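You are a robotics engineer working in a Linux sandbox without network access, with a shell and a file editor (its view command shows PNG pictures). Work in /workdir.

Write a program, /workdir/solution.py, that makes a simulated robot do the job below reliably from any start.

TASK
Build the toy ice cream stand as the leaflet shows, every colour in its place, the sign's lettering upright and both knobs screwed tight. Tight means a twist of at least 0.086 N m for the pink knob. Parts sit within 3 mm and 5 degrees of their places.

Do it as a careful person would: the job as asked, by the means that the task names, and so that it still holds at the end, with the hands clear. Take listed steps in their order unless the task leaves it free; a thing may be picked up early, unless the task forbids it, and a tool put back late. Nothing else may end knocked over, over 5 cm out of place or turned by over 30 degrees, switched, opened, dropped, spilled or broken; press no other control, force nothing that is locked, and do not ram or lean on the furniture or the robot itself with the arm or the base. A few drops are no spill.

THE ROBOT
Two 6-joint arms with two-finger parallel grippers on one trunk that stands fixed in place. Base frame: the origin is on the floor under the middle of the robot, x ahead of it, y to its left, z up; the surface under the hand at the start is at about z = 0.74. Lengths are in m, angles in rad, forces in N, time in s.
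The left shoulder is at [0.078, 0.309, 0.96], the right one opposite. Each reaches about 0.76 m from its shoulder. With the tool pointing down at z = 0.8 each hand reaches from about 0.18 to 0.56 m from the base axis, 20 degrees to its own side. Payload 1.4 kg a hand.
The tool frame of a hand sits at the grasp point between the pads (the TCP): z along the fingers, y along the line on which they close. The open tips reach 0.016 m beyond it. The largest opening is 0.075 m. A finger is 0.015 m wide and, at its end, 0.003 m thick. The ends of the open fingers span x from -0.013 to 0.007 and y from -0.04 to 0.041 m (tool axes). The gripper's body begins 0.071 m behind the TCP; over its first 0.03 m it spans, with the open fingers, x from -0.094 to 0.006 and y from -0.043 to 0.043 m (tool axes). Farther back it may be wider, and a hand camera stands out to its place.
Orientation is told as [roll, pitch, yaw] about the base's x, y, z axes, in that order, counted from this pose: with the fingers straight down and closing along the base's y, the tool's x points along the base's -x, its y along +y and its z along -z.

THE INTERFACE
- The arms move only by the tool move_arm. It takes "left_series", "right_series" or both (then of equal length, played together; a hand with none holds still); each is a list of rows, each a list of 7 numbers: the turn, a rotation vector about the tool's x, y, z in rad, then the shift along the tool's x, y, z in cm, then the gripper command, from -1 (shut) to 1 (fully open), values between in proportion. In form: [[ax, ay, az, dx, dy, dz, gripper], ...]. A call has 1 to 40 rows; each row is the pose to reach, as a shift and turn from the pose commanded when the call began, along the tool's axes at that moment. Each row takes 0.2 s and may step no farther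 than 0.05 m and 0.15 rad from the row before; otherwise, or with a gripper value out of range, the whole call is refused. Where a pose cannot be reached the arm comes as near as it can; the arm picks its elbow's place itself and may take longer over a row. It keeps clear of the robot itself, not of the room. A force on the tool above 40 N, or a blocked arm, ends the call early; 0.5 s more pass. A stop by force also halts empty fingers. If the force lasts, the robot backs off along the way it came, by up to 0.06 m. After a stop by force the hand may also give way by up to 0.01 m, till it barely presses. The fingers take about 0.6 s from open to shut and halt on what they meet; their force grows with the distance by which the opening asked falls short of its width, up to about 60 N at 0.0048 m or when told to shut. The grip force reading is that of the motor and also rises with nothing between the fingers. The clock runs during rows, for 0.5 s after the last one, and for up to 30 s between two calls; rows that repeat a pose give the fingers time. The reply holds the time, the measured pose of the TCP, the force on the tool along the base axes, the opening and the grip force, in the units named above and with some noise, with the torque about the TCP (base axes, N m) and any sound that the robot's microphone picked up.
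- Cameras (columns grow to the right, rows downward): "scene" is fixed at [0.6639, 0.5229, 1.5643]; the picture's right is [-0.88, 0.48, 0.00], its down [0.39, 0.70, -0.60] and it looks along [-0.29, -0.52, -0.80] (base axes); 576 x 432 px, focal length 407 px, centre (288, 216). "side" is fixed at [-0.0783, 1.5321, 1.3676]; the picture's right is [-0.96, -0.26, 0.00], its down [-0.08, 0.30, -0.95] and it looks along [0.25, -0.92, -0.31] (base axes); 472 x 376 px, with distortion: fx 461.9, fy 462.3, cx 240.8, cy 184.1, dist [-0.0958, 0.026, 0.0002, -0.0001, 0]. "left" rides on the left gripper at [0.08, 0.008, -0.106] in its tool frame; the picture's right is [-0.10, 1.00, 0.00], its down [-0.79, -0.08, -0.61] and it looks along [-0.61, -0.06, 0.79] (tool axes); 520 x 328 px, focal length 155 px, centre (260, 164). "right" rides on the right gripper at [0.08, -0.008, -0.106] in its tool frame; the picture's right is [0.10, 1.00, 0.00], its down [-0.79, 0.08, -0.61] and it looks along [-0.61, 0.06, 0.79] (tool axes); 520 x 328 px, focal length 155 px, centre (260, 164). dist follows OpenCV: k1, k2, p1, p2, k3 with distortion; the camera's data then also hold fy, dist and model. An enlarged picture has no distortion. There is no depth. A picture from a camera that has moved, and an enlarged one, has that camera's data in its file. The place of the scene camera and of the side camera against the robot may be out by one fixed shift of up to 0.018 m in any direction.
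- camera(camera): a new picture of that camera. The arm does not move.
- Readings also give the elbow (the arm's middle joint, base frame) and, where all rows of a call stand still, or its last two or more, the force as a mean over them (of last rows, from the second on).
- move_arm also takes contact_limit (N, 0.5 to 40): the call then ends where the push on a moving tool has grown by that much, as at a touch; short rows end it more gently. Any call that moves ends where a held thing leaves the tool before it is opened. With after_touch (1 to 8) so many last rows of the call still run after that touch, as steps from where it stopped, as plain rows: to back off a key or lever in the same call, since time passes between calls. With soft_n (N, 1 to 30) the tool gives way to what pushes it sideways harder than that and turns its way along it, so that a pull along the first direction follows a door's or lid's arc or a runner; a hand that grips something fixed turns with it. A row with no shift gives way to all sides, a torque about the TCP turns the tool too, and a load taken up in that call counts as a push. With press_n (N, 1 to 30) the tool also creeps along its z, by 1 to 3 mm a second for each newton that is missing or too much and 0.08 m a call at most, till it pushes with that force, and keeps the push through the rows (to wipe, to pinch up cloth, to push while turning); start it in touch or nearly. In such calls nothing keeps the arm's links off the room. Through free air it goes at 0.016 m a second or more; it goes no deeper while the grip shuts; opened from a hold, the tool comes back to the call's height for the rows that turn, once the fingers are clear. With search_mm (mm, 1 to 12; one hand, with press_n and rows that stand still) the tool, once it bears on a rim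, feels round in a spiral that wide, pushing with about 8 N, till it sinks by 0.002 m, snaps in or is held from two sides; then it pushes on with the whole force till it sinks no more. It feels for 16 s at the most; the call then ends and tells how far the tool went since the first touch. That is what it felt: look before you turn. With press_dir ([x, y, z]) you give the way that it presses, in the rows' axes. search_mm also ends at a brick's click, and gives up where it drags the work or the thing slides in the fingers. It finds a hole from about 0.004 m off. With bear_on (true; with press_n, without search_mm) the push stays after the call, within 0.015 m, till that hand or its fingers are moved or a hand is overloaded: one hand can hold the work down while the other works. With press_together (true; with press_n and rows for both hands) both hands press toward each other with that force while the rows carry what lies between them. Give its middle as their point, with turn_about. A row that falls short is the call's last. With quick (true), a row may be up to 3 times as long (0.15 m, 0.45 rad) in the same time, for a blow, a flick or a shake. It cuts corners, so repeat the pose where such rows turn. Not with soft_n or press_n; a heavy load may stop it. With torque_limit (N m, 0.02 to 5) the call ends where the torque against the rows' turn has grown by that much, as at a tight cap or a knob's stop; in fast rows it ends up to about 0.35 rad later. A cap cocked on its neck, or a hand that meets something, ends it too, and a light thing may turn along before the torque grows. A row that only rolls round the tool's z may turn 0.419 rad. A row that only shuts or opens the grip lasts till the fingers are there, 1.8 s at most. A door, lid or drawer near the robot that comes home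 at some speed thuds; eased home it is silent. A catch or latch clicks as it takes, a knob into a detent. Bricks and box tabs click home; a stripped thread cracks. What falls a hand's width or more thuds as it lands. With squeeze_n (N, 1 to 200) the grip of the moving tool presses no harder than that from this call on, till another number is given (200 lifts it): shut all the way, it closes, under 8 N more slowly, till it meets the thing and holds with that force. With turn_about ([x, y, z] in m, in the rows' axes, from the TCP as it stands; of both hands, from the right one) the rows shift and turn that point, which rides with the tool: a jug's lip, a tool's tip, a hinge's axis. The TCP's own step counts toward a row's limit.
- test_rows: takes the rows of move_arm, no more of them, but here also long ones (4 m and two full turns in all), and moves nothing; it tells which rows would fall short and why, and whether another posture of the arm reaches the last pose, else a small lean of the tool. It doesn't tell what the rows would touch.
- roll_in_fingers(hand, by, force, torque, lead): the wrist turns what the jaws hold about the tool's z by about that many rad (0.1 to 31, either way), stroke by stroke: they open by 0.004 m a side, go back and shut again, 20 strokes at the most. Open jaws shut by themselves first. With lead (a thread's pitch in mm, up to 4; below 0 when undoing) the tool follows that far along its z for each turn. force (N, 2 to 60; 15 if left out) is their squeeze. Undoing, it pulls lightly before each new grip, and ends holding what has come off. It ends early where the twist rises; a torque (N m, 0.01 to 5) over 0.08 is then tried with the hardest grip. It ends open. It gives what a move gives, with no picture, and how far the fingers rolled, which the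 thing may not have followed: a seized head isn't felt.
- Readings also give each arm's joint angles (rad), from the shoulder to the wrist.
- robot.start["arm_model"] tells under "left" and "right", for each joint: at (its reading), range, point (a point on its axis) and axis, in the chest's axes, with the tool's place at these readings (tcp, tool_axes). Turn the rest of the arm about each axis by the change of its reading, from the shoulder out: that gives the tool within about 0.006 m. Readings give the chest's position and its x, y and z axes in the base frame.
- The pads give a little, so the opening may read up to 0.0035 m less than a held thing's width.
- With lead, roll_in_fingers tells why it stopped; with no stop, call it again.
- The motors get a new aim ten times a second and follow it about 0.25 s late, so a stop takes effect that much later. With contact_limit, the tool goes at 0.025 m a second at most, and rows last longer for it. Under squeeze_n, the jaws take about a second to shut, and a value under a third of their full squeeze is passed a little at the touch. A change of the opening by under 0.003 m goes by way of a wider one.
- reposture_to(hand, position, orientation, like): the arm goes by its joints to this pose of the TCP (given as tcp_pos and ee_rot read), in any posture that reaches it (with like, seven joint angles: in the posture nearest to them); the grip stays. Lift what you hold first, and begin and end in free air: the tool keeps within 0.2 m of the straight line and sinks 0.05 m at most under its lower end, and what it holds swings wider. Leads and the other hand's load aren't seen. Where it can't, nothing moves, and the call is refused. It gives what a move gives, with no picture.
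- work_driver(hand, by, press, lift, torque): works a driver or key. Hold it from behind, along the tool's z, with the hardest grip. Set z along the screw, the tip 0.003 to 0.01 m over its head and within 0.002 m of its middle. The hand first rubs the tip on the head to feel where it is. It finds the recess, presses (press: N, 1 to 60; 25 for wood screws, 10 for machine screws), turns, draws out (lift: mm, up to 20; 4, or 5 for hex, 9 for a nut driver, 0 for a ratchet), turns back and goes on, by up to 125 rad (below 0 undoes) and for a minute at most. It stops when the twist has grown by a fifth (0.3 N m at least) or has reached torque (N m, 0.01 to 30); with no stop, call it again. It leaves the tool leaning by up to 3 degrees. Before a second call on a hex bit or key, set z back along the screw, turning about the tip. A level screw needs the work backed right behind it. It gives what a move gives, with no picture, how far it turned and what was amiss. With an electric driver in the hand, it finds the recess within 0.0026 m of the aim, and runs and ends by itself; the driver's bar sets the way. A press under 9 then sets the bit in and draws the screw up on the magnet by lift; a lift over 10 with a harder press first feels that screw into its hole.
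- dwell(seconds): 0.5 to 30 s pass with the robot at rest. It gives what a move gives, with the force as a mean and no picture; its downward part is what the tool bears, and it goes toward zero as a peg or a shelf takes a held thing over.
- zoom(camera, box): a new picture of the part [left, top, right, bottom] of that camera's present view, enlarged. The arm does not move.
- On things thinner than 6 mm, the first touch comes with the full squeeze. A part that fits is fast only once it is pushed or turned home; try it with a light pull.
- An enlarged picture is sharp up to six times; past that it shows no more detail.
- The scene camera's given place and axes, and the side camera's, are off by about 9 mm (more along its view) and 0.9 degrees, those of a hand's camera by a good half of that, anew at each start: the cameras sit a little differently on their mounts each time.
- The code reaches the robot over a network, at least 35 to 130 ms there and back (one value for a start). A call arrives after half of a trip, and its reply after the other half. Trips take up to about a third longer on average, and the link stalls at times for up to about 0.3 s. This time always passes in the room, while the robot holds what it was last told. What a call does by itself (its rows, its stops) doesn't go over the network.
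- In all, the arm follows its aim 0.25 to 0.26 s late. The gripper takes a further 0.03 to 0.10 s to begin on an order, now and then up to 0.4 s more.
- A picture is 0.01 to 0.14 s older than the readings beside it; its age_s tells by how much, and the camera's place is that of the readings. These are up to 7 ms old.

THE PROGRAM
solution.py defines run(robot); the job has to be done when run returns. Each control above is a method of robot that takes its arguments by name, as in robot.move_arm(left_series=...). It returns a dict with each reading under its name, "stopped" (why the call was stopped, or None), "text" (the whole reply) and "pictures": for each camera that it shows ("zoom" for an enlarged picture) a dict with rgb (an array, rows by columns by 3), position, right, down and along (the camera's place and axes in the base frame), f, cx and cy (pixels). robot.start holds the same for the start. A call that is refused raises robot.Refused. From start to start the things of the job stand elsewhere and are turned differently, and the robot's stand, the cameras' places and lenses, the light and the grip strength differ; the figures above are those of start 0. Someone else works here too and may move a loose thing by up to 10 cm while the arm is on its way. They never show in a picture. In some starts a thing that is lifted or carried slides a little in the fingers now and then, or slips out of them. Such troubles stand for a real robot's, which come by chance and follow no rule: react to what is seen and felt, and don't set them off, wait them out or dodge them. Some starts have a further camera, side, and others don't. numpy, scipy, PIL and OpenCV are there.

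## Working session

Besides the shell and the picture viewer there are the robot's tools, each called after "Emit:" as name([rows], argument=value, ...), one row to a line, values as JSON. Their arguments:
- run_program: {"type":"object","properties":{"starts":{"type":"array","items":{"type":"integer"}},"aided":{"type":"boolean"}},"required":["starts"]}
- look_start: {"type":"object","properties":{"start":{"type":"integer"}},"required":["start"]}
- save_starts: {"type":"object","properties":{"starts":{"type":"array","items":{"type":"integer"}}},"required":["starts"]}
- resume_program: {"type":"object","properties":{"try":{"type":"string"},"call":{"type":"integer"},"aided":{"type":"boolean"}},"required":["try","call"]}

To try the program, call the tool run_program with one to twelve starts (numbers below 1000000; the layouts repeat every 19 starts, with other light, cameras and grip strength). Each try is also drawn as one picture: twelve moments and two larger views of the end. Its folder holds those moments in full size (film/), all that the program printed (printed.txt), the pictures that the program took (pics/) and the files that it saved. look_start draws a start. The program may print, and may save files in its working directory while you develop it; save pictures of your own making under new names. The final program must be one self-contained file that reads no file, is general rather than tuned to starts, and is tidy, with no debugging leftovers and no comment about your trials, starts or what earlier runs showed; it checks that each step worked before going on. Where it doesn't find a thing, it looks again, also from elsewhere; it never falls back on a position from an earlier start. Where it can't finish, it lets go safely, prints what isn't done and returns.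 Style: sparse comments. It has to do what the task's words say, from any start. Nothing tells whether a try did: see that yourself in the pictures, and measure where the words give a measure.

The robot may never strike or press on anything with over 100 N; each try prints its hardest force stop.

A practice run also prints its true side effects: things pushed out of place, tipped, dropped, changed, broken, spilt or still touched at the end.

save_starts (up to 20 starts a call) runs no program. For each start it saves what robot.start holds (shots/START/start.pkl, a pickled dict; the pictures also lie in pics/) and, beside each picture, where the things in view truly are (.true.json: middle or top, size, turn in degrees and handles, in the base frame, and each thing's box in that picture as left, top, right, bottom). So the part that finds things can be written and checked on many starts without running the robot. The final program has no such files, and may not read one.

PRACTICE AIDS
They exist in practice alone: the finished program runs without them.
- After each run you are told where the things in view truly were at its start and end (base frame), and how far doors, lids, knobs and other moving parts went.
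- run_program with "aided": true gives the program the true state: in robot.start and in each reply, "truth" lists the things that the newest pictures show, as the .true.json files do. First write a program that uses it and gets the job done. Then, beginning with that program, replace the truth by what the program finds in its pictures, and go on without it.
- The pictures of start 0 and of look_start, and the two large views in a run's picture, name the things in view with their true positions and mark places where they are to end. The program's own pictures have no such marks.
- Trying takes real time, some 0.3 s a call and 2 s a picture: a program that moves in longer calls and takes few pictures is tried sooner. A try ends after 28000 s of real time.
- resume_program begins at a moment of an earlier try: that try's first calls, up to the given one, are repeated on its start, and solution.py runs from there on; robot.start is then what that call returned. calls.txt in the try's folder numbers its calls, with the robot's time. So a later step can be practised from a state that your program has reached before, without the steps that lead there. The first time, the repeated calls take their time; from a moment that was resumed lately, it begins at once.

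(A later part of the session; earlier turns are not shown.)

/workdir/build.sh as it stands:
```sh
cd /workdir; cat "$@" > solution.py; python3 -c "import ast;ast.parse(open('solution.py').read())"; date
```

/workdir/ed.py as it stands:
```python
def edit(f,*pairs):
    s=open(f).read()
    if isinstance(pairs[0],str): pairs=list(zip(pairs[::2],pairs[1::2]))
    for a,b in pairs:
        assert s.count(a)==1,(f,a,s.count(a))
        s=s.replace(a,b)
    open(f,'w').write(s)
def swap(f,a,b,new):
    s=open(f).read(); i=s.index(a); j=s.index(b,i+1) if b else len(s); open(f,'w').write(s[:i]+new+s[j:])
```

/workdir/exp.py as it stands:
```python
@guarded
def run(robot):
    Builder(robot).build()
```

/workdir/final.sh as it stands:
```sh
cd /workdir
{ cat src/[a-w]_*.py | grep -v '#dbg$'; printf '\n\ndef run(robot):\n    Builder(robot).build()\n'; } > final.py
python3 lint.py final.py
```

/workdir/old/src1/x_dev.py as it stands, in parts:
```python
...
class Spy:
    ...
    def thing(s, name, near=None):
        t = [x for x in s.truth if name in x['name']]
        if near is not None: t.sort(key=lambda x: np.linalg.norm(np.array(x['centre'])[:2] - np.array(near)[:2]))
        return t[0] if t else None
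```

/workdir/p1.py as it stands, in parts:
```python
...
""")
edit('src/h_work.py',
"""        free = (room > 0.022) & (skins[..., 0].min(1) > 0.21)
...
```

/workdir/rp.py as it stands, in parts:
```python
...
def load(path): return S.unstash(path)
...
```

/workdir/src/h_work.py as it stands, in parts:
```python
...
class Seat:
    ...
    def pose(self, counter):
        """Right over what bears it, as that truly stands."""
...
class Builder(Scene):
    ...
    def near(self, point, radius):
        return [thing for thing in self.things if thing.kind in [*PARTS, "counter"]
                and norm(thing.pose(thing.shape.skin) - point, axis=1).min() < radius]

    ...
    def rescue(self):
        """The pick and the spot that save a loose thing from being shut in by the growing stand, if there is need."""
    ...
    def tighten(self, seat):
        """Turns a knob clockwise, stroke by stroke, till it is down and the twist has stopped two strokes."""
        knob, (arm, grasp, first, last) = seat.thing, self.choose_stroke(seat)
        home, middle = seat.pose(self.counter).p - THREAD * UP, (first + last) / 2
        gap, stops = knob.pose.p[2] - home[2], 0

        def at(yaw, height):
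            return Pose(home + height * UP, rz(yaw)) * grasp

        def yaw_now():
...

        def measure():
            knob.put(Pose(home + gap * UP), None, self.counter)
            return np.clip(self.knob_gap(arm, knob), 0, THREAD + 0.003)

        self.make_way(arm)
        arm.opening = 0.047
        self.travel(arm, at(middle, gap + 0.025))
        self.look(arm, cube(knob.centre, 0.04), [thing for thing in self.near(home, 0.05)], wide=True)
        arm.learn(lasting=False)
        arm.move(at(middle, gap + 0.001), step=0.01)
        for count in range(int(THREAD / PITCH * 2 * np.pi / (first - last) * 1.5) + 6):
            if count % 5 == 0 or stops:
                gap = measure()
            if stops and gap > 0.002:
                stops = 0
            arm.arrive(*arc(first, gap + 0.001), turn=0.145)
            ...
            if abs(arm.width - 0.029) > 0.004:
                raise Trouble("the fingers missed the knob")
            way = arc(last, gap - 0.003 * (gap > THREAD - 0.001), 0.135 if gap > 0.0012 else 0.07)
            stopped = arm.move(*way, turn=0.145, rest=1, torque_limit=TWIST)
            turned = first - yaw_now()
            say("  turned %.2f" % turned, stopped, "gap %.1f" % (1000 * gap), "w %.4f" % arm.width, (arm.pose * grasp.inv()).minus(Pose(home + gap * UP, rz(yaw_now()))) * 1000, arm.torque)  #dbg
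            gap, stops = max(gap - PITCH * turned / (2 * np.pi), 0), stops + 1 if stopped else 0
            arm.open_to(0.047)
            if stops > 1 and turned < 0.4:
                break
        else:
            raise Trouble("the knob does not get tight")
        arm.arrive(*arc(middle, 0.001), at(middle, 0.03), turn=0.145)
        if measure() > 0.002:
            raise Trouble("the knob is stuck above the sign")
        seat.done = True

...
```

```bash
cd /workdir && PYTHONPATH=. python3 - <<'EOF'
from ed import edit
edit('src/h_work.py','if stops > 1 and turned < 0.4:','if stops > 1 and turned < 0.13:',
 'till it is down and the twist has stopped two strokes."""','till it is down and yields no more to the twist."""',
 '[thing for thing in self.near(home, 0.05)]','self.near(home, 0.05)')
EOF
bash final.sh; free -m; nproc; cat /sys/fs/cgroup/memory.max 2>/dev/null; grep -n "#" final.py | grep -v '# ------' | head; grep -n "print(\|open(\|say(\|check(\|robot_debug\|pickle" final.py; tail -50 final.py
bash build.sh src/[a-w]_*.py src/x_dev.py exp.py; cat > e56.py <<'EOF'
from rp import *
import time
b=load('runs/%s/m01.pkl'%sys.argv[1]); t=time.time()
for a in b.arms: a.hold=0
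r=b.rescue(); print(r and (r[0].thing.kind,r[0].thing.pose.p,r[0].merit,r[1].pose(b.counter).p),time.time()-t)
EOF
OMP_NUM_THREADS=1 python3 e56.py 033_start2035 | tail -4
```

```text
undefined set()
unused global _
unused attr set()
2084 lines
               total        used        free      shared  buff/cache   available
Mem:            3984         368        3447          13         401        3616
Swap:              0           0           0
2
149:# hue in degrees, how far it may stray, least and most saturation, least and most brightness
688:# the finger's cross-sections along the tool: z, least and most x, thickness
2072:                print("Trouble:", trouble)
2079:        print(f"Not done: {undone}." if undone else "The stand is built and both knobs are tight.")
                arm.open_to(arm.width + 0.013)
            self.park(arm)

    def withdraw(self):
        with suppress(Trouble, self.refusal):
            self.clear_hands()
        for arm in self.arms:
            if arm.held:
                with suppress(Trouble, self.refusal):
                    self.let_go(arm)
                    self.park(arm)

    def undone(self):
        return [seat for seat in self.seats if not seat.done]

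    def tidy_up(self):
        self.clear_hands()
        self.review()

    def next_step(self):
        seat = self.undone()[0]
        if seat.thing:
            self.tighten(seat)
        else:
            self.fill(seat)

    def build(self):
        """Prepares, then fills seat after seat. After a trouble, and at the end, all is checked anew."""
        troubles = []
        while self.chores or self.undone():
            try:
                if self.chores:
                    self.chores[0]()
                    self.chores.pop(0)
                else:
                    self.next_step()
                    self.chores = [] if self.undone() else [self.tidy_up]
            except (Trouble, self.refusal) as trouble:
                print("Trouble:", trouble)
                troubles.append(str(trouble))
                if len(troubles) > 24 or troubles.count(troubles[-1]) > 7:
                    break
                self.chores = self.chores or [self.tidy_up]
        self.withdraw()
        undone = ", ".join(seat.kind for seat in self.undone())
        print(f"Not done: {undone}." if undone else "The stand is built and both knobs are tight.")


def run(robot):
    Builder(robot).build()
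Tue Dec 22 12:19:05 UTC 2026
[0 0] later knob 2.2
[0 0] later knob 1.5
[0 0] shut in knob [ 0.5132 -0.0463  0.7399] 2
('knob', array([ 0.5132, -0.0463,  0.7399]), 2.893235061647842, array([ 0.55, -0.12,  0.74])) 17.604174375534058
```

```bash
cd /workdir && bash final.sh >/dev/null && cp final.py solution.py && cp final.py final_035.py && rm -rf src_035 && cp -r src src_035 && python3 -c "import solution; print(solution.run)" && md5sum solution.py
```

```text
<function run at 0x7f872738ac00>
6d19b87657d40824f555f313840fce96  solution.py
```

Emit:
run_program(starts=[2045,2036,2018,2039,2041,2043,2047,2087,2054,2042])

```text
start 2045: the program ran to its end; ended at 1346 s after 986 calls; force stops 0; side effects: none; picture: runs/035_start2045/film.png
truly, at the start (base frame, m): toy ice cream counter middle [0.458, -0.115, 0.758], turned -89.0 degrees; toy cone middle [0.504, 0.342, 0.773], turned 61.0 degrees; pink toy scoop middle [0.514, -0.426, 0.762], turned -28.0 degrees; brown toy scoop middle [0.414, -0.359, 0.762], turned 5.0 degrees; toy cream swirl middle [0.472, 0.277, 0.757], turned -94.0 degrees; toy cone middle [0.693, -0.159, 0.773], turned -56.0 degrees; yellow toy scoop middle [0.664, 0.247, 0.762], turned 24.0 degrees; green toy scoop middle [0.311, 0.109, 0.762], turned 61.0 degrees; toy cherry middle [0.297, -0.194, 0.754], turned 145.0 degrees; toy cone middle [0.492, 0.103, 0.773], turned -16.0 degrees; blue toy scoop middle [0.689, -0.332, 0.762], turned 98.0 degrees; purple toy scoop middle [0.427, 0.19, 0.762], turned 24.0 degrees; toy toffee stick middle [0.472, -0.304, 0.759], turned 27.0 degrees; green post middle [0.585, -0.292, 0.851], turned -90.0 degrees; green post middle [0.585, -0.348, 0.851], turned -90.0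 degrees; ice cream sign middle [0.357, -0.108, 0.76], turned -89.0 degrees
truly, at the end (base frame, m): toy ice cream counter middle [0.458, -0.115, 0.758], turned -89.0 degrees; toy cone middle [0.431, -0.115, 0.791], turned 0.0 degrees; pink toy scoop middle [0.429, -0.045, 0.836], turned 19.0 degrees; brown toy scoop middle [0.43, -0.045, 0.87], turned 50.0 degrees; toy cream swirl middle [0.43, -0.045, 0.899], turned -137.0 degrees; toy cone middle [0.431, -0.185, 0.791], turned -52.0 degrees; yellow toy scoop middle [0.431, -0.116, 0.836], turned -27.0 degrees; green toy scoop middle [0.431, -0.116, 0.87], turned 24.0 degrees; toy cherry middle [0.431, -0.116, 0.895], turned 124.0 degrees; toy cone middle [0.429, -0.046, 0.791], turned -39.0 degrees; blue toy scoop middle [0.431, -0.185, 0.836], turned 160.0 degrees; purple toy scoop middle [0.431, -0.185, 0.87], turned -16.0 degrees; toy toffee stick middle [0.432, -0.185, 0.901], turned 45.0 degrees; green post middle [0.501, 0.004, 0.864], turned -1.0 degrees; green post middle [0.505, -0.232, 0.864], turned -91.0 degrees; ice cream sign middle [0.503, -0.114, 0.938], turned -89.0 degrees
Trouble: no free way for the right arm
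Trouble: no free way for the right arm
The stand is built and both knobs are tight.

start 2036: the program ran to its end; ended at 1146 s after 897 calls; force stops 0; side effects: none; picture: runs/035_start2036/film.png
truly, at the start (base frame, m): toy ice cream counter middle [0.412, -0.059, 0.758], turned -86.0 degrees; toy cone middle [0.278, 0.219, 0.773], turned -162.0 degrees; pink toy scoop middle [0.334, -0.287, 0.762], turned -108.0 degrees; brown toy scoop middle [0.34, -0.456, 0.762], turned 70.0 degrees; toy cream swirl middle [0.604, 0.268, 0.757], turned 2.0 degrees; toy cone middle [0.56, -0.23, 0.773], turned 120.0 degrees; yellow toy scoop middle [0.44, 0.191, 0.762], turned 15.0 degrees; green toy scoop middle [0.34, 0.3, 0.762], turned 9.0 degrees; toy cherry middle [0.596, -0.099, 0.754], turned -16.0 degrees; toy cone middle [0.279, 0.132, 0.773], turned -43.0 degrees; blue toy scoop middle [0.499, -0.457, 0.762], turned -24.0 degrees; purple toy scoop middle [0.433, 0.276, 0.762], turned 40.0 degrees; toy toffee stick middle [0.222, -0.087, 0.759], turned 156.0 degrees; green post middle [0.508, -0.308, 0.851], turned -86.0 degrees; green post middle [0.512, -0.364, 0.851], turned -86.0 degrees; ice cream sign middle [0.274, -0.077, 0.76], turned -90.0 degrees
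truly, at the end (base frame, m): toy ice cream counter middle [0.412, -0.059, 0.758], turned -86.0 degrees; toy cone middle [0.389, -0.131, 0.791], turned 158.0 degrees; pink toy scoop middle [0.38, 0.009, 0.836], turned -67.0 degrees; brown toy scoop middle [0.38, 0.009, 0.87], turned 145.0 degrees; toy cream swirl middle [0.38, 0.009, 0.899], turned -32.0 degrees; toy cone middle [0.384, -0.061, 0.791], turned 119.0 degrees; yellow toy scoop middle [0.384, -0.061, 0.836], turned -13.0 degrees; green toy scoop middle [0.383, -0.061, 0.87], turned -40.0 degrees; toy cherry middle [0.383, -0.061, 0.895], turned -8.0 degrees; toy cone middle [0.38, 0.009, 0.791], turned -66.0 degrees; blue toy scoop middle [0.389, -0.131, 0.836], turned 19.0 degrees; purple toy scoop middle [0.389, -0.131, 0.87], turned -12.0 degrees; toy toffee stick middle [0.389, -0.132, 0.901], turned 75.0 degrees; green post middle [0.449, 0.062, 0.864], turned 3.0 degrees; green post middle [0.465, -0.174, 0.864], turned -88.0 degrees; ice cream sign middle [0.457, -0.056, 0.938], turned -86.0 degrees
Trouble: the cone is not where it was
The stand is built and both knobs are tight.

start 2018: the program ran to its end; ended at 913 s after 790 calls; force stops 0; side effects: none; picture: runs/035_start2018/film.png
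truly, at the start (base frame, m): toy ice cream counter middle [0.476, 0.015, 0.758], turned -6.0 degrees; toy cone middle [0.572, 0.156, 0.773], turned 50.0 degrees; pink toy scoop middle [0.338, -0.186, 0.762], turned 2.0 degrees; brown toy scoop middle [0.479, -0.181, 0.762], turned -79.0 degrees; toy cream swirl middle [0.478, 0.314, 0.757], turned 72.0 degrees; toy cone middle [0.505, -0.269, 0.773], turned 165.0 degrees; yellow toy scoop middle [0.381, 0.144, 0.762], turned 2.0 degrees; green toy scoop middle [0.288, 0.217, 0.762], turned 11.0 degrees; toy cherry middle [0.406, -0.401, 0.754], turned -104.0 degrees; toy cone middle [0.249, 0.309, 0.773], turned 57.0 degrees; blue toy scoop middle [0.313, -0.384, 0.762], turned 0.0 degrees; purple toy scoop middle [0.59, 0.334, 0.762], turned 18.0 degrees; toy toffee stick middle [0.473, -0.103, 0.759], turned 178.0 degrees; green post middle [0.632, -0.124, 0.851], turned -125.0 degrees; green post middle [0.6, -0.17, 0.851], turned -125.0 degrees; ice cream sign middle [0.288, -0.097, 0.76], turned -90.0 degrees
truly, at the end (base frame, m): toy ice cream counter middle [0.476, 0.015, 0.758], turned -6.0 degrees; toy cone middle [0.403, -0.006, 0.791], turned 22.0 degrees; pink toy scoop middle [0.404, -0.006, 0.836], turned 30.0 degrees; brown toy scoop middle [0.404, -0.006, 0.87], turned -55.0 degrees; toy cream swirl middle [0.404, -0.006, 0.899], turned 29.0 degrees; toy cone middle [0.473, -0.013, 0.791], turned -163.0 degrees; yellow toy scoop middle [0.473, -0.014, 0.836], turned -14.0 degrees; green toy scoop middle [0.473, -0.014, 0.87], turned 31.0 degrees; toy cherry middle [0.474, -0.014, 0.895], turned -57.0 degrees; toy cone middle [0.542, -0.02, 0.791], turned -70.0 degrees; blue toy scoop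 middle [0.542, -0.02, 0.836], turned 39.0 degrees; purple toy scoop middle [0.543, -0.02, 0.87], turned -16.0 degrees; toy toffee stick middle [0.542, -0.02, 0.901], turned -164.0 degrees; green post middle [0.598, 0.048, 0.864], turned 174.0 degrees; green post middle [0.363, 0.072, 0.864], turned -97.0 degrees; ice cream sign middle [0.481, 0.06, 0.938], turned -6.0 degrees
Trouble: stopped in row 3 (right hand): the held thing left the tool; the commanded pose is now the measured one
Trouble: the knob does not go in
Trouble: no place to set the knob down
Trouble: no place to set the knob down
Trouble: no place to set the knob down
Trouble: no place to set the knob down
Trouble: no place to set the knob down
Trouble: no place to set the knob down
Trouble: no place to set the knob down
Trouble: no place to set the knob down
Not done: knob.

start 2039: the program ran to its end; ended at 1104 s after 885 calls; force stops 0; side effects: none; picture: runs/035_start2039/film.png
truly, at the start (base frame, m): toy ice cream counter middle [0.389, -0.009, 0.758], turned 91.0 degrees; toy cone middle [0.504, -0.025, 0.773], turned -2.0 degrees; pink toy scoop middle [0.304, -0.21, 0.762], turned 70.0 degrees; brown toy scoop middle [0.614, -0.282, 0.762], turned 154.0 degrees; toy cream swirl middle [0.617, -0.037, 0.757], turned -41.0 degrees; toy cone middle [0.277, -0.365, 0.773], turned 71.0 degrees; yellow toy scoop middle [0.568, 0.162, 0.762], turned -66.0 degrees; green toy scoop middle [0.259, 0.184, 0.762], turned -69.0 degrees; toy cherry middle [0.236, -0.134, 0.754], turned 124.0 degrees; toy cone middle [0.389, 0.24, 0.773], turned -166.0 degrees; blue toy scoop middle [0.544, -0.366, 0.762], turned 176.0 degrees; purple toy scoop middle [0.313, 0.34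, 0.762], turned -5.0 degrees; toy toffee stick middle [0.536, -0.175, 0.759], turned -29.0 degrees; green post middle [0.403, -0.227, 0.851], turned -70.0 degrees; green post middle [0.422, -0.28, 0.851], turned -70.0 degrees; ice cream sign middle [0.285, -0.03, 0.76], turned -90.0 degrees
truly, at the end (base frame, m): toy ice cream counter middle [0.389, -0.009, 0.758], turned 91.0 degrees; toy cone middle [0.419, -0.079, 0.791], turned -1.0 degrees; pink toy scoop middle [0.419, -0.079, 0.836], turned 42.0 degrees; brown toy scoop middle [0.419, -0.079, 0.87], turned -175.0 degrees; toy cream swirl middle [0.419, -0.079, 0.899], turned -40.0 degrees; toy cone middle [0.415, 0.061, 0.791], turned 83.0 degrees; yellow toy scoop middle [0.417, -0.009, 0.836], turned -95.0 degrees; green toy scoop middle [0.417, -0.009, 0.87], turned -82.0 degrees; toy cherry middle [0.417, -0.009, 0.895], turned 81.0 degrees; toy cone middle [0.418, -0.009, 0.791], turned 159.0 degrees; blue toy scoop middle [0.416, 0.061, 0.836], turned -121.0 degrees; purple toy scoop middle [0.416, 0.061, 0.87], turned -71.0 degrees; toy toffee stick middle [0.415, 0.061, 0.901], turned 15.0 degrees; green post middle [0.344, -0.128, 0.864], turned -89.0 degrees; green post middle [0.339, 0.107, 0.864], turned 0.0 degrees; ice cream sign middle [0.339, -0.01, 0.938], turned -89.0 degrees
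Trouble: the cone is not where it was
The stand is built and both knobs are tight.

start 2041: the program ran to its end; ended at 1320 s after 1431 calls; force stops 0; side effects: none; picture: runs/035_start2041/film.png
truly, at the start (base frame, m): toy ice cream counter middle [0.439, -0.044, 0.758], turned -88.0 degrees; toy cone middle [0.571, 0.092, 0.773], turned -32.0 degrees; pink toy scoop middle [0.362, -0.458, 0.762], turned 70.0 degrees; brown toy scoop middle [0.237, -0.187, 0.762], turned -83.0 degrees; toy cream swirl middle [0.424, 0.144, 0.757], turned -14.0 degrees; toy cone middle [0.386, -0.308, 0.773], turned 50.0 degrees; yellow toy scoop middle [0.579, -0.023, 0.762], turned -95.0 degrees; green toy scoop middle [0.248, 0.203, 0.762], turned -83.0 degrees; toy cherry middle [0.315, -0.269, 0.754], turned -102.0 degrees; toy cone middle [0.484, 0.227, 0.773], turned 44.0 degrees; blue toy scoop middle [0.601, -0.104, 0.762], turned -99.0 degrees; purple toy scoop middle [0.318, 0.324, 0.762], turned 90.0 degrees; toy toffee stick middle [0.58, -0.395, 0.759], turned -51.0 degrees; green post middle [0.562, -0.273, 0.851], turned -110.0 degrees; green post middle [0.543, -0.326, 0.851], turned -110.0 degrees; ice cream sign middle [0.327, -0.033, 0.76], turned -90.0 degrees
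truly, at the end (base frame, m): toy ice cream counter middle [0.439, -0.044, 0.758], turned -88.0 degrees; toy cone middle [0.414, -0.115, 0.791], turned -62.0 degrees; pink toy scoop middle [0.41, 0.025, 0.836], turned 138.0 degrees; brown toy scoop middle [0.41, 0.026, 0.87], turned -124.0 degrees; toy cream swirl middle [0.41, 0.026, 0.899], turned -35.0 degrees; toy cone middle [0.411, -0.045, 0.791], turned 93.0 degrees; yellow toy scoop middle [0.412, -0.044, 0.836], turned -94.0 degrees; green toy scoop middle [0.412, -0.044, 0.87], turned -128.0 degrees; toy cherry middle [0.412, -0.044, 0.895], turned -84.0 degrees; toy cone middle [0.41, 0.025, 0.791], turned 19.0 degrees; blue toy scoop middle [0.414, -0.115, 0.836], turned -96.0 degrees; purple toy scoop middle [0.414, -0.116, 0.87], turned 8.0 degrees; toy toffee stick middle [0.415, -0.116, 0.901], turned -35.0 degrees; green post middle [0.481, 0.076, 0.864], turned -89.0 degrees; green post middle [0.489, -0.16, 0.864], turned -90.0 degrees; ice cream sign middle [0.485, -0.042, 0.938], turned -88.0 degrees
Trouble: the knob was not found
Trouble: the knob was not found
Trouble: the knob was not found
Trouble: the knob was not found
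Trouble: the knob was not found
Trouble: the knob was not found
Trouble: the knob was not found
Trouble: the knob was not found
Not done: knob.

start 2043: the program ran to its end; ended at 1082 s after 746 calls; force stops 0; side effects: none; picture: runs/035_start2043/film.png
truly, at the start (base frame, m): toy ice cream counter middle [0.469, 0.055, 0.758], turned 6.0 degrees; toy cone middle [0.344, 0.183, 0.773], turned 40.0 degrees; pink toy scoop middle [0.454, -0.198, 0.762], turned -163.0 degrees; brown toy scoop middle [0.277, -0.233, 0.762], turned 122.0 degrees; toy cream swirl middle [0.456, 0.298, 0.757], turned -177.0 degrees; toy cone middle [0.263, -0.312, 0.773], turned 155.0 degrees; yellow toy scoop middle [0.523, 0.197, 0.762], turned 29.0 degrees; green toy scoop middle [0.31, 0.26, 0.762], turned -75.0 degrees; toy cherry middle [0.287, -0.149, 0.754], turned 100.0 degrees; toy cone middle [0.392, 0.47, 0.773], turned -3.0 degrees; blue toy scoop middle [0.596, -0.27, 0.762], turned -108.0 degrees; purple toy scoop middle [0.44, 0.209, 0.762], turned -165.0 degrees; toy toffee stick middle [0.372, -0.127, 0.759], turned -162.0 degrees; green post middle [0.549, -0.118, 0.851], turned -74.0 degrees; green post middle [0.565, -0.171, 0.851], turned -74.0 degrees; ice cream sign middle [0.25, 0.054, 0.76], turned -90.0 degrees
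truly, at the end (base frame, m): toy ice cream counter middle [0.469, 0.055, 0.758], turned 6.0 degrees; toy cone middle [0.402, 0.02, 0.791], turned 20.0 degrees; pink toy scoop middle [0.403, 0.02, 0.836], turned -136.0 degrees; brown toy scoop middle [0.403, 0.021, 0.87], turned 108.0 degrees; toy cream swirl middle [0.403, 0.02, 0.899], turned 144.0 degrees; toy cone middle [0.541, 0.034, 0.791], turned -100.0 degrees; yellow toy scoop middle [0.472, 0.028, 0.836], turned 11.0 degrees; green toy scoop middle [0.472, 0.028, 0.87], turned -69.0 degrees; toy cherry middle [0.472, 0.027, 0.895], turned 128.0 degrees; toy cone middle [0.472, 0.027, 0.791], turned -62.0 degrees; blue toy scoop middle [0.542, 0.034, 0.836], turned -71.0 degrees; purple toy scoop middle [0.542, 0.034, 0.87], turned -180.0 degrees; toy toffee stick middle [0.542, 0.034, 0.901], turned -139.0 degrees; green post middle [0.582, 0.111, 0.864], turned -86.0 degrees; green post middle [0.347, 0.088, 0.864], turned 5.0 degrees; ice cream sign middle [0.465, 0.1, 0.938], turned 6.0 degrees
The stand is built and both knobs are tight.

start 2047: the program ran to its end; ended at 751 s after 754 calls; force stops 0; side effects: none; picture: runs/035_start2047/film.png
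truly, at the start (base frame, m): toy ice cream counter middle [0.466, -0.033, 0.758], turned -104.0 degrees; toy cone middle [0.61, 0.1, 0.773], turned -94.0 degrees; pink toy scoop middle [0.34, -0.387, 0.762], turned -155.0 degrees; brown toy scoop middle [0.428, -0.314, 0.762], turned -102.0 degrees; toy cream swirl middle [0.495, 0.254, 0.757], turned -172.0 degrees; toy cone middle [0.339, -0.25, 0.773], turned 156.0 degrees; yellow toy scoop middle [0.663, 0.231, 0.762], turned -109.0 degrees; green toy scoop middle [0.418, 0.366, 0.762], turned 80.0 degrees; toy cherry middle [0.606, -0.164, 0.754], turned -106.0 degrees; toy cone middle [0.391, 0.232, 0.773], turned -99.0 degrees; blue toy scoop middle [0.623, -0.413, 0.762], turned 48.0 degrees; purple toy scoop middle [0.286, 0.115, 0.762], turned -95.0 degrees; toy toffee stick middle [0.453, -0.235, 0.759], turned 108.0 degrees; green post middle [0.534, -0.246, 0.851], turned -105.0 degrees; green post middle [0.519, -0.3, 0.851], turned -105.0 degrees; ice cream sign middle [0.335, -0.03, 0.76], turned -90.0 degrees
truly, at the end (base frame, m): toy ice cream counter middle [0.466, -0.033, 0.758], turned -104.0 degrees; toy cone middle [0.421, -0.095, 0.791], turned -142.0 degrees; pink toy scoop middle [0.455, 0.042, 0.836], turned -62.0 degrees; brown toy scoop middle [0.455, 0.043, 0.87], turned -65.0 degrees; toy cream swirl middle [0.456, 0.042, 0.899], turned 160.0 degrees; toy cone middle [0.438, -0.026, 0.791], turned -179.0 degrees; yellow toy scoop middle [0.439, -0.026, 0.836], turned -124.0 degrees; green toy scoop middle [0.439, -0.026, 0.87], turned 13.0 degrees; toy cherry middle [0.439, -0.025, 0.895], turned -82.0 degrees; toy cone middle [0.455, 0.042, 0.791], turned -123.0 degrees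; blue toy scoop middle [0.421, -0.094, 0.836], turned 86.0 degrees; purple toy scoop middle [0.421, -0.095, 0.87], turned 168.0 degrees; toy toffee stick middle [0.454, -0.052, 0.787], turned -75.0 degrees; green post middle [0.534, -0.245, 0.851], turned -105.0 degrees; green post middle [0.519, -0.3, 0.851], turned -105.0 degrees; ice cream sign middle [0.335, -0.03, 0.76], turned -90.0 degrees
Trouble: stopped in row 1 (right hand): the held thing left the tool; the commanded pose is now the measured one
Trouble: the pink is not where it was
Trouble: the fingers did not get to the toffee
Trouble: the toffee does not go in
Trouble: no place to set the toffee down
Trouble: no place to set the toffee down
Trouble: no place to set the toffee down
Trouble: no place to set the toffee down
Trouble: no place to set the toffee down
Trouble: no place to set the toffee down
Trouble: no place to set the toffee down
Trouble: no place to set the toffee down
Not done: toffee, post, post, sign, knob, knob.

start 2087: the program ran to its end; ended at 1062 s after 811 calls; force stops 0; side effects: none; picture: runs/035_start2087/film.png
truly, at the start (base frame, m): toy ice cream counter middle [0.458, 0.01, 0.758], turned -90.0 degrees; toy cone middle [0.649, 0.053, 0.773], turned 138.0 degrees; pink toy scoop middle [0.309, -0.347, 0.762], turned 39.0 degrees; brown toy scoop middle [0.429, -0.248, 0.762], turned 98.0 degrees; toy cream swirl middle [0.633, 0.27, 0.757], turned -23.0 degrees; toy cone middle [0.513, -0.283, 0.773], turned 94.0 degrees; yellow toy scoop middle [0.481, 0.461, 0.762], turned -115.0 degrees; green toy scoop middle [0.408, 0.227, 0.762], turned -92.0 degrees; toy cherry middle [0.653, -0.026, 0.754], turned -127.0 degrees; toy cone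 middle [0.489, 0.356, 0.773], turned 42.0 degrees; blue toy scoop middle [0.447, -0.181, 0.762], turned 179.0 degrees; purple toy scoop middle [0.321, 0.279, 0.762], turned -104.0 degrees; toy toffee stick middle [0.309, -0.215, 0.759], turned 145.0 degrees; green post middle [0.599, -0.115, 0.851], turned -106.0 degrees; green post middle [0.583, -0.169, 0.851], turned -106.0 degrees; ice cream sign middle [0.347, 0.014, 0.76], turned -96.0 degrees
truly, at the end (base frame, m): toy ice cream counter middle [0.458, 0.01, 0.758], turned -90.0 degrees; toy cone middle [0.431, -0.06, 0.791], turned 151.0 degrees; pink toy scoop middle [0.43, 0.081, 0.836], turned 127.0 degrees; brown toy scoop middle [0.43, 0.081, 0.87], turned 136.0 degrees; toy cream swirl middle [0.43, 0.081, 0.899], turned -47.0 degrees; toy cone middle [0.43, 0.08, 0.791], turned 138.0 degrees; yellow toy scoop middle [0.43, 0.01, 0.836], turned 171.0 degrees; green toy scoop middle [0.43, 0.01, 0.87], turned -122.0 degrees; toy cherry middle [0.43, 0.011, 0.895], turned -107.0 degrees; toy cone middle [0.43, 0.01, 0.791], turned -1.0 degrees; blue toy scoop middle [0.431, -0.06, 0.836], turned 176.0 degrees; purple toy scoop middle [0.431, -0.06, 0.87], turned -128.0 degrees; toy toffee stick middle [0.431, -0.06, 0.901], turned 132.0 degrees; green post middle [0.504, -0.108, 0.864], turned -91.0 degrees; green post middle [0.503, 0.129, 0.864], turned -2.0 degrees; ice cream sign middle [0.503, 0.01, 0.938], turned -90.0 degrees
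The stand is built and both knobs are tight.

start 2054: the program ran to its end; ended at 1146 s after 784 calls; force stops 0; side effects: none; picture: runs/035_start2054/film.png
truly, at the start (base frame, m): toy ice cream counter middle [0.403, -0.058, 0.758], turned -87.0 degrees; toy cone middle [0.622, -0.095, 0.773], turned 149.0 degrees; pink toy scoop middle [0.359, -0.313, 0.762], turned -170.0 degrees; brown toy scoop middle [0.402, -0.437, 0.762], turned 62.0 degrees; toy cream swirl middle [0.497, 0.115, 0.757], turned 180.0 degrees; toy cone middle [0.534, -0.193, 0.773], turned -70.0 degrees; yellow toy scoop middle [0.569, 0.13, 0.762], turned 112.0 degrees; green toy scoop middle [0.265, 0.108, 0.762], turned -113.0 degrees; toy cherry middle [0.599, -0.235, 0.754], turned -89.0 degrees; toy cone middle [0.437, 0.187, 0.773], turned -53.0 degrees; blue toy scoop middle [0.612, -0.372, 0.762], turned -140.0 degrees; purple toy scoop middle [0.563, 0.207, 0.762], turned 111.0 degrees; toy toffee stick middle [0.266, -0.323, 0.759], turned -66.0 degrees; green post middle [0.487, -0.27, 0.851], turned -88.0 degrees; green post middle [0.49, -0.326, 0.851], turned -88.0 degrees; ice cream sign middle [0.251, -0.107, 0.76], turned -97.0 degrees
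truly, at the end (base frame, m): toy ice cream counter middle [0.403, -0.058, 0.758], turned -87.0 degrees; toy cone middle [0.379, -0.129, 0.791], turned 158.0 degrees; pink toy scoop middle [0.372, 0.01, 0.836], turned -121.0 degrees; brown toy scoop middle [0.372, 0.01, 0.87], turned 133.0 degrees; toy cream swirl middle [0.372, 0.01, 0.899], turned 161.0 degrees; toy cone middle [0.376, -0.06, 0.791], turned -58.0 degrees; yellow toy scoop middle [0.376, -0.06, 0.836], turned 82.0 degrees; green toy scoop middle [0.376, -0.06, 0.87], turned -144.0 degrees; toy cherry middle [0.377, -0.06, 0.895], turned -40.0 degrees; toy cone middle [0.373, 0.01, 0.791], turned -82.0 degrees; blue toy scoop middle [0.379, -0.129, 0.836], turned -117.0 degrees; purple toy scoop middle [0.379, -0.129, 0.87], turned 71.0 degrees; toy toffee stick middle [0.379, -0.129, 0.901], turned 31.0 degrees; green post middle [0.442, 0.062, 0.864], turned -89.0 degrees; green post middle [0.454, -0.174, 0.864], turned -89.0 degrees; ice cream sign middle [0.448, -0.057, 0.938], turned -87.0 degrees
Trouble: no free way for the right arm
The stand is built and both knobs are tight.

start 2042: the program ran to its end; ended at 1058 s after 804 calls; force stops 0; side effects: none; picture: runs/035_start2042/film.png
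truly, at the start (base frame, m): toy ice cream counter middle [0.417, -0.047, 0.758], turned -87.0 degrees; toy cone middle [0.443, 0.218, 0.773], turned 102.0 degrees; pink toy scoop middle [0.322, -0.384, 0.762], turned 38.0 degrees; brown toy scoop middle [0.279, -0.221, 0.762], turned -12.0 degrees; toy cream swirl middle [0.519, 0.28, 0.757], turned -152.0 degrees; toy cone middle [0.595, 0.081, 0.773], turned -11.0 degrees; yellow toy scoop middle [0.598, 0.146, 0.762], turned 176.0 degrees; green toy scoop middle [0.263, 0.179, 0.762], turned -49.0 degrees; toy cherry middle [0.319, -0.305, 0.754], turned 169.0 degrees; toy cone middle [0.359, 0.221, 0.773], turned -100.0 degrees; blue toy scoop middle [0.462, -0.404, 0.762], turned 128.0 degrees; purple toy scoop middle [0.317, 0.325, 0.762], turned -22.0 degrees; toy toffee stick middle [0.242, -0.045, 0.759], turned 35.0 degrees; green post middle [0.567, -0.2, 0.851], turned -110.0 degrees; green post middle [0.548, -0.252, 0.851], turned -110.0 degrees; ice cream sign middle [0.285, -0.03, 0.76], turned -90.0 degrees
truly, at the end (base frame, m): toy ice cream counter middle [0.417, -0.047, 0.758], turned -87.0 degrees; toy cone middle [0.389, -0.048, 0.791], turned 64.0 degrees; pink toy scoop middle [0.386, 0.022, 0.836], turned 102.0 degrees; brown toy scoop middle [0.386, 0.023, 0.87], turned -23.0 degrees; toy cream swirl middle [0.386, 0.023, 0.899], turned 167.0 degrees; toy cone middle [0.393, -0.118, 0.791], turned -38.0 degrees; yellow toy scoop middle [0.389, -0.048, 0.836], turned 141.0 degrees; green toy scoop middle [0.389, -0.048, 0.87], turned -76.0 degrees; toy cherry middle [0.389, -0.047, 0.895], turned -150.0 degrees; toy cone middle [0.386, 0.022, 0.791], turned -127.0 degrees; blue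 toy scoop middle [0.393, -0.118, 0.836], turned 162.0 degrees; purple toy scoop middle [0.393, -0.118, 0.87], turned -101.0 degrees; toy toffee stick middle [0.393, -0.119, 0.901], turned -20.0 degrees; green post middle [0.468, -0.162, 0.864], turned -89.0 degrees; green post middle [0.456, 0.073, 0.864], turned -179.0 degrees; ice cream sign middle [0.462, -0.044, 0.938], turned -87.0 degrees
The stand is built and both knobs are tight.
```

View /workdir/runs/035_start2018/film.png

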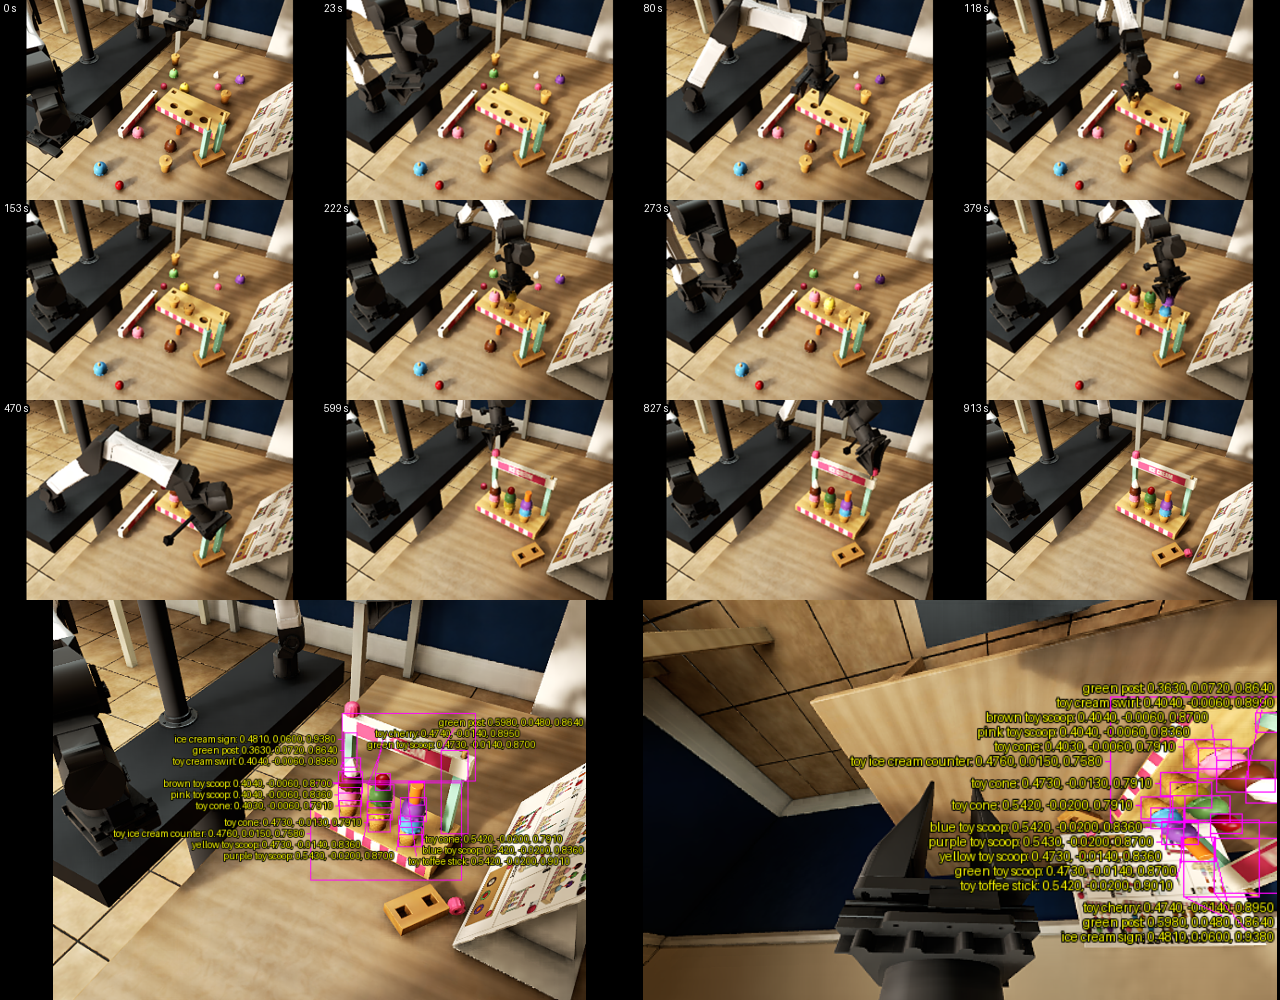

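View /workdir/runs/035_start2041/film.png

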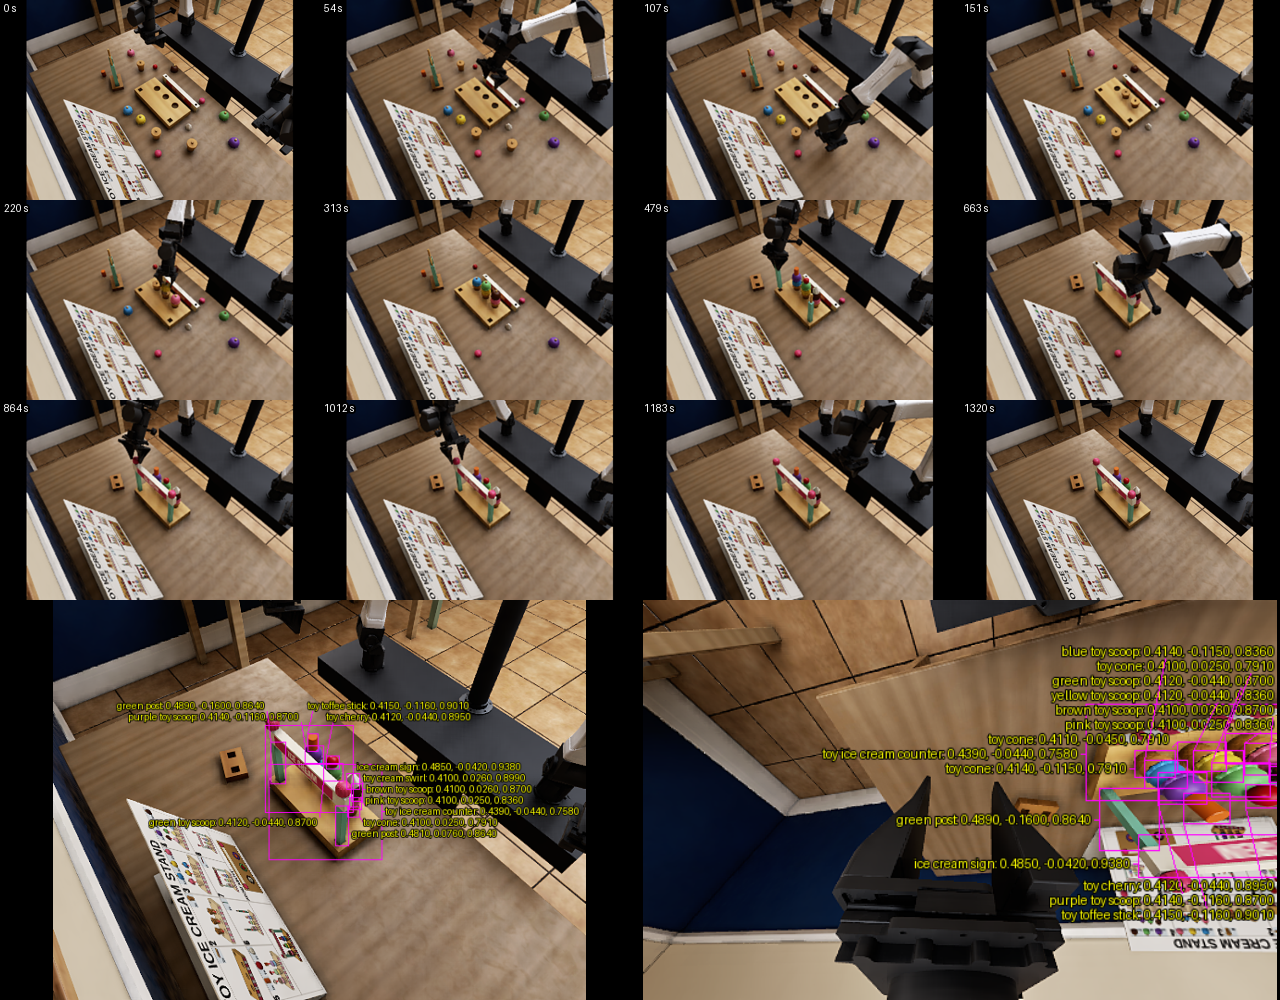

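```bash
cd /workdir; ls runs/035_start2047; ls runs/035_start2047/pics | wc -l; ls runs/035_start2047/pics | tail -5; cat runs/035_start2047/pics/$(ls runs/035_start2047/pics | grep json | tail -1); ls runs/035_start2047/film; tail -130 runs/035_start2047/calls.txt | awk '{printf "%s:%s:%s ",$1,$2,substr($4,1,1)}'; echo; echo; tail -110 runs/035_start2018/calls.txt | awk '{printf "%s:%s:%s ",$1,$2,substr($4,1,1)}'
```

```text
calls.txt
film
film.png
pics
printed.txt
solution.py
1006
779_zoom.png
780_zoom.json
780_zoom.png
781_zoom.json
781_zoom.png
{"position": [0.6117, -0.871, 1.2276], "right": [0.9847, 0.1744, 0.0], "down": [0.0792, -0.4472, -0.8909], "along": [-0.1553, 0.8773, -0.4541], "f": 2455.8, "cx": 363.3, "cy": 382.9, "age_s": 0.073}00_0s.png
01_25s.png
02_68s.png
03_94s.png
04_144s.png
05_185s.png
06_240s.png
07_304s.png
08_383s.png
09_477s.png
10_625s.png
11_751s.png
625:575.7:z 626:575.8:z 627:575.9:z 628:576.0:z 629:576.1:z 630:579.5:m 631:581.3:m 632:581.4:z 633:581.7:z 634:581.8:z 635:581.8:z 636:581.9:z 637:582.0:z 638:582.1:z 639:584.5:m 640:584.6:z 641:584.8:z 642:584.9:z 643:584.9:z 644:585.0:z 645:585.1:z 646:585.2:z 647:585.3:z 648:587.9:m 649:588.0:z 650:588.1:z 651:588.3:z 652:588.3:z 653:588.4:z 654:588.5:z 655:588.6:z 656:590.8:m 657:624.6:m 658:624.7:z 659:624.8:z 660:626.8:m 661:626.9:z 662:628.5:m 663:630.3:m 664:631.5:m 665:636.2:m 666:636.3:z 667:636.4:z 668:636.5:z 669:636.5:z 670:638.1:m 671:638.2:z 672:638.2:z 673:638.3:z 674:640.2:m 675:641.6:m 676:642.9:m 677:643.0:z 678:643.1:z 679:643.2:z 680:664.9:m 681:665.0:z 682:665.1:z 683:665.2:z 684:666.8:m 685:666.9:z 686:668.3:m 687:670.1:m 688:671.2:m 689:676.0:m 690:676.1:z 691:676.2:z 692:676.3:z 693:676.4:z 694:679.2:m 695:679.2:z 696:679.3:z 697:679.4:z 698:682.3:m 699:683.6:m 700:684.9:m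 701:685.0:z 702:685.0:z 703:685.1:z 704:688.1:m 705:689.5:m 706:690.8:m 707:690.8:z 708:690.9:z 709:691.0:z 710:694.2:m 711:695.6:m 712:696.9:m 713:696.9:z 714:697.0:z 715:697.1:z 716:700.2:m 717:701.5:m 718:702.8:m 719:702.9:z 720:702.9:z 721:703.0:z 722:706.1:m 723:707.5:m 724:708.7:m 725:708.9:z 726:709.0:z 727:709.1:z 728:712.2:m 729:713.6:m 730:714.9:m 731:714.9:z 732:715.0:z 733:715.1:z 734:718.2:m 735:719.6:m 736:720.8:m 737:720.9:z 738:721.0:z 739:721.1:z 740:724.5:m 741:725.8:m 742:727.0:m 743:728.7:m 744:730.2:m 745:731.8:m 746:733.4:m 747:735.0:m 748:736.6:m 749:738.2:m 750:739.8:m 751:744.5:m 752:745.9:m 753:747.7:m 754:750.9:m 

681:820.3:z 682:820.4:z 683:820.5:z 684:822.2:m 685:822.3:z 686:822.4:z 687:822.5:z 688:822.6:z 689:824.3:m 690:824.4:z 691:824.5:z 692:824.6:z 693:824.7:z 694:826.5:m 695:826.6:z 696:826.7:z 697:826.8:z 698:828.9:m 699:829.0:z 700:829.1:z 701:829.2:z 702:830.9:m 703:831.0:z 704:831.1:z 705:831.2:z 706:832.9:m 707:834.3:m 708:835.6:m 709:835.7:z 710:835.8:z 711:835.9:z 712:838.4:m 713:838.5:z 714:838.5:z 715:838.7:z 716:840.4:m 717:840.5:z 718:840.6:z 719:840.6:z 720:842.4:m 721:843.8:m 722:845.2:m 723:845.3:z 724:845.4:z 725:845.5:z 726:847.8:m 727:847.9:z 728:848.0:z 729:848.1:z 730:849.9:m 731:850.0:z 732:850.1:z 733:850.2:z 734:851.9:m 735:853.3:m 736:854.8:m 737:854.8:z 738:854.9:z 739:855.0:z 740:857.3:m 741:857.4:z 742:857.5:z 743:857.6:z 744:859.3:m 745:859.4:z 746:859.5:z 747:859.6:z 748:861.4:m 749:862.8:m 750:864.1:m 751:864.1:z 752:864.2:z 753:864.4:z 754:866.7:m 755:866.8:z 756:866.9:z 757:867.0:z 758:868.8:m 759:868.9:z 760:869.0:z 761:869.0:z 762:870.9:m 763:872.3:m 764:873.5:m 765:873.6:z 766:873.7:z 767:873.8:z 768:876.5:m 769:876.6:z 770:876.7:z 771:876.8:z 772:878.6:m 773:878.7:z 774:878.8:z 775:878.9:z 776:880.6:m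 777:882.0:m 778:883.2:m 779:885.3:m 780:887.5:m 781:889.6:m 782:891.7:m 783:893.8:m 784:895.9:m 785:898.0:m 786:900.1:m 787:905.5:m 788:906.9:m 789:908.7:m 790:912.8:m 
```

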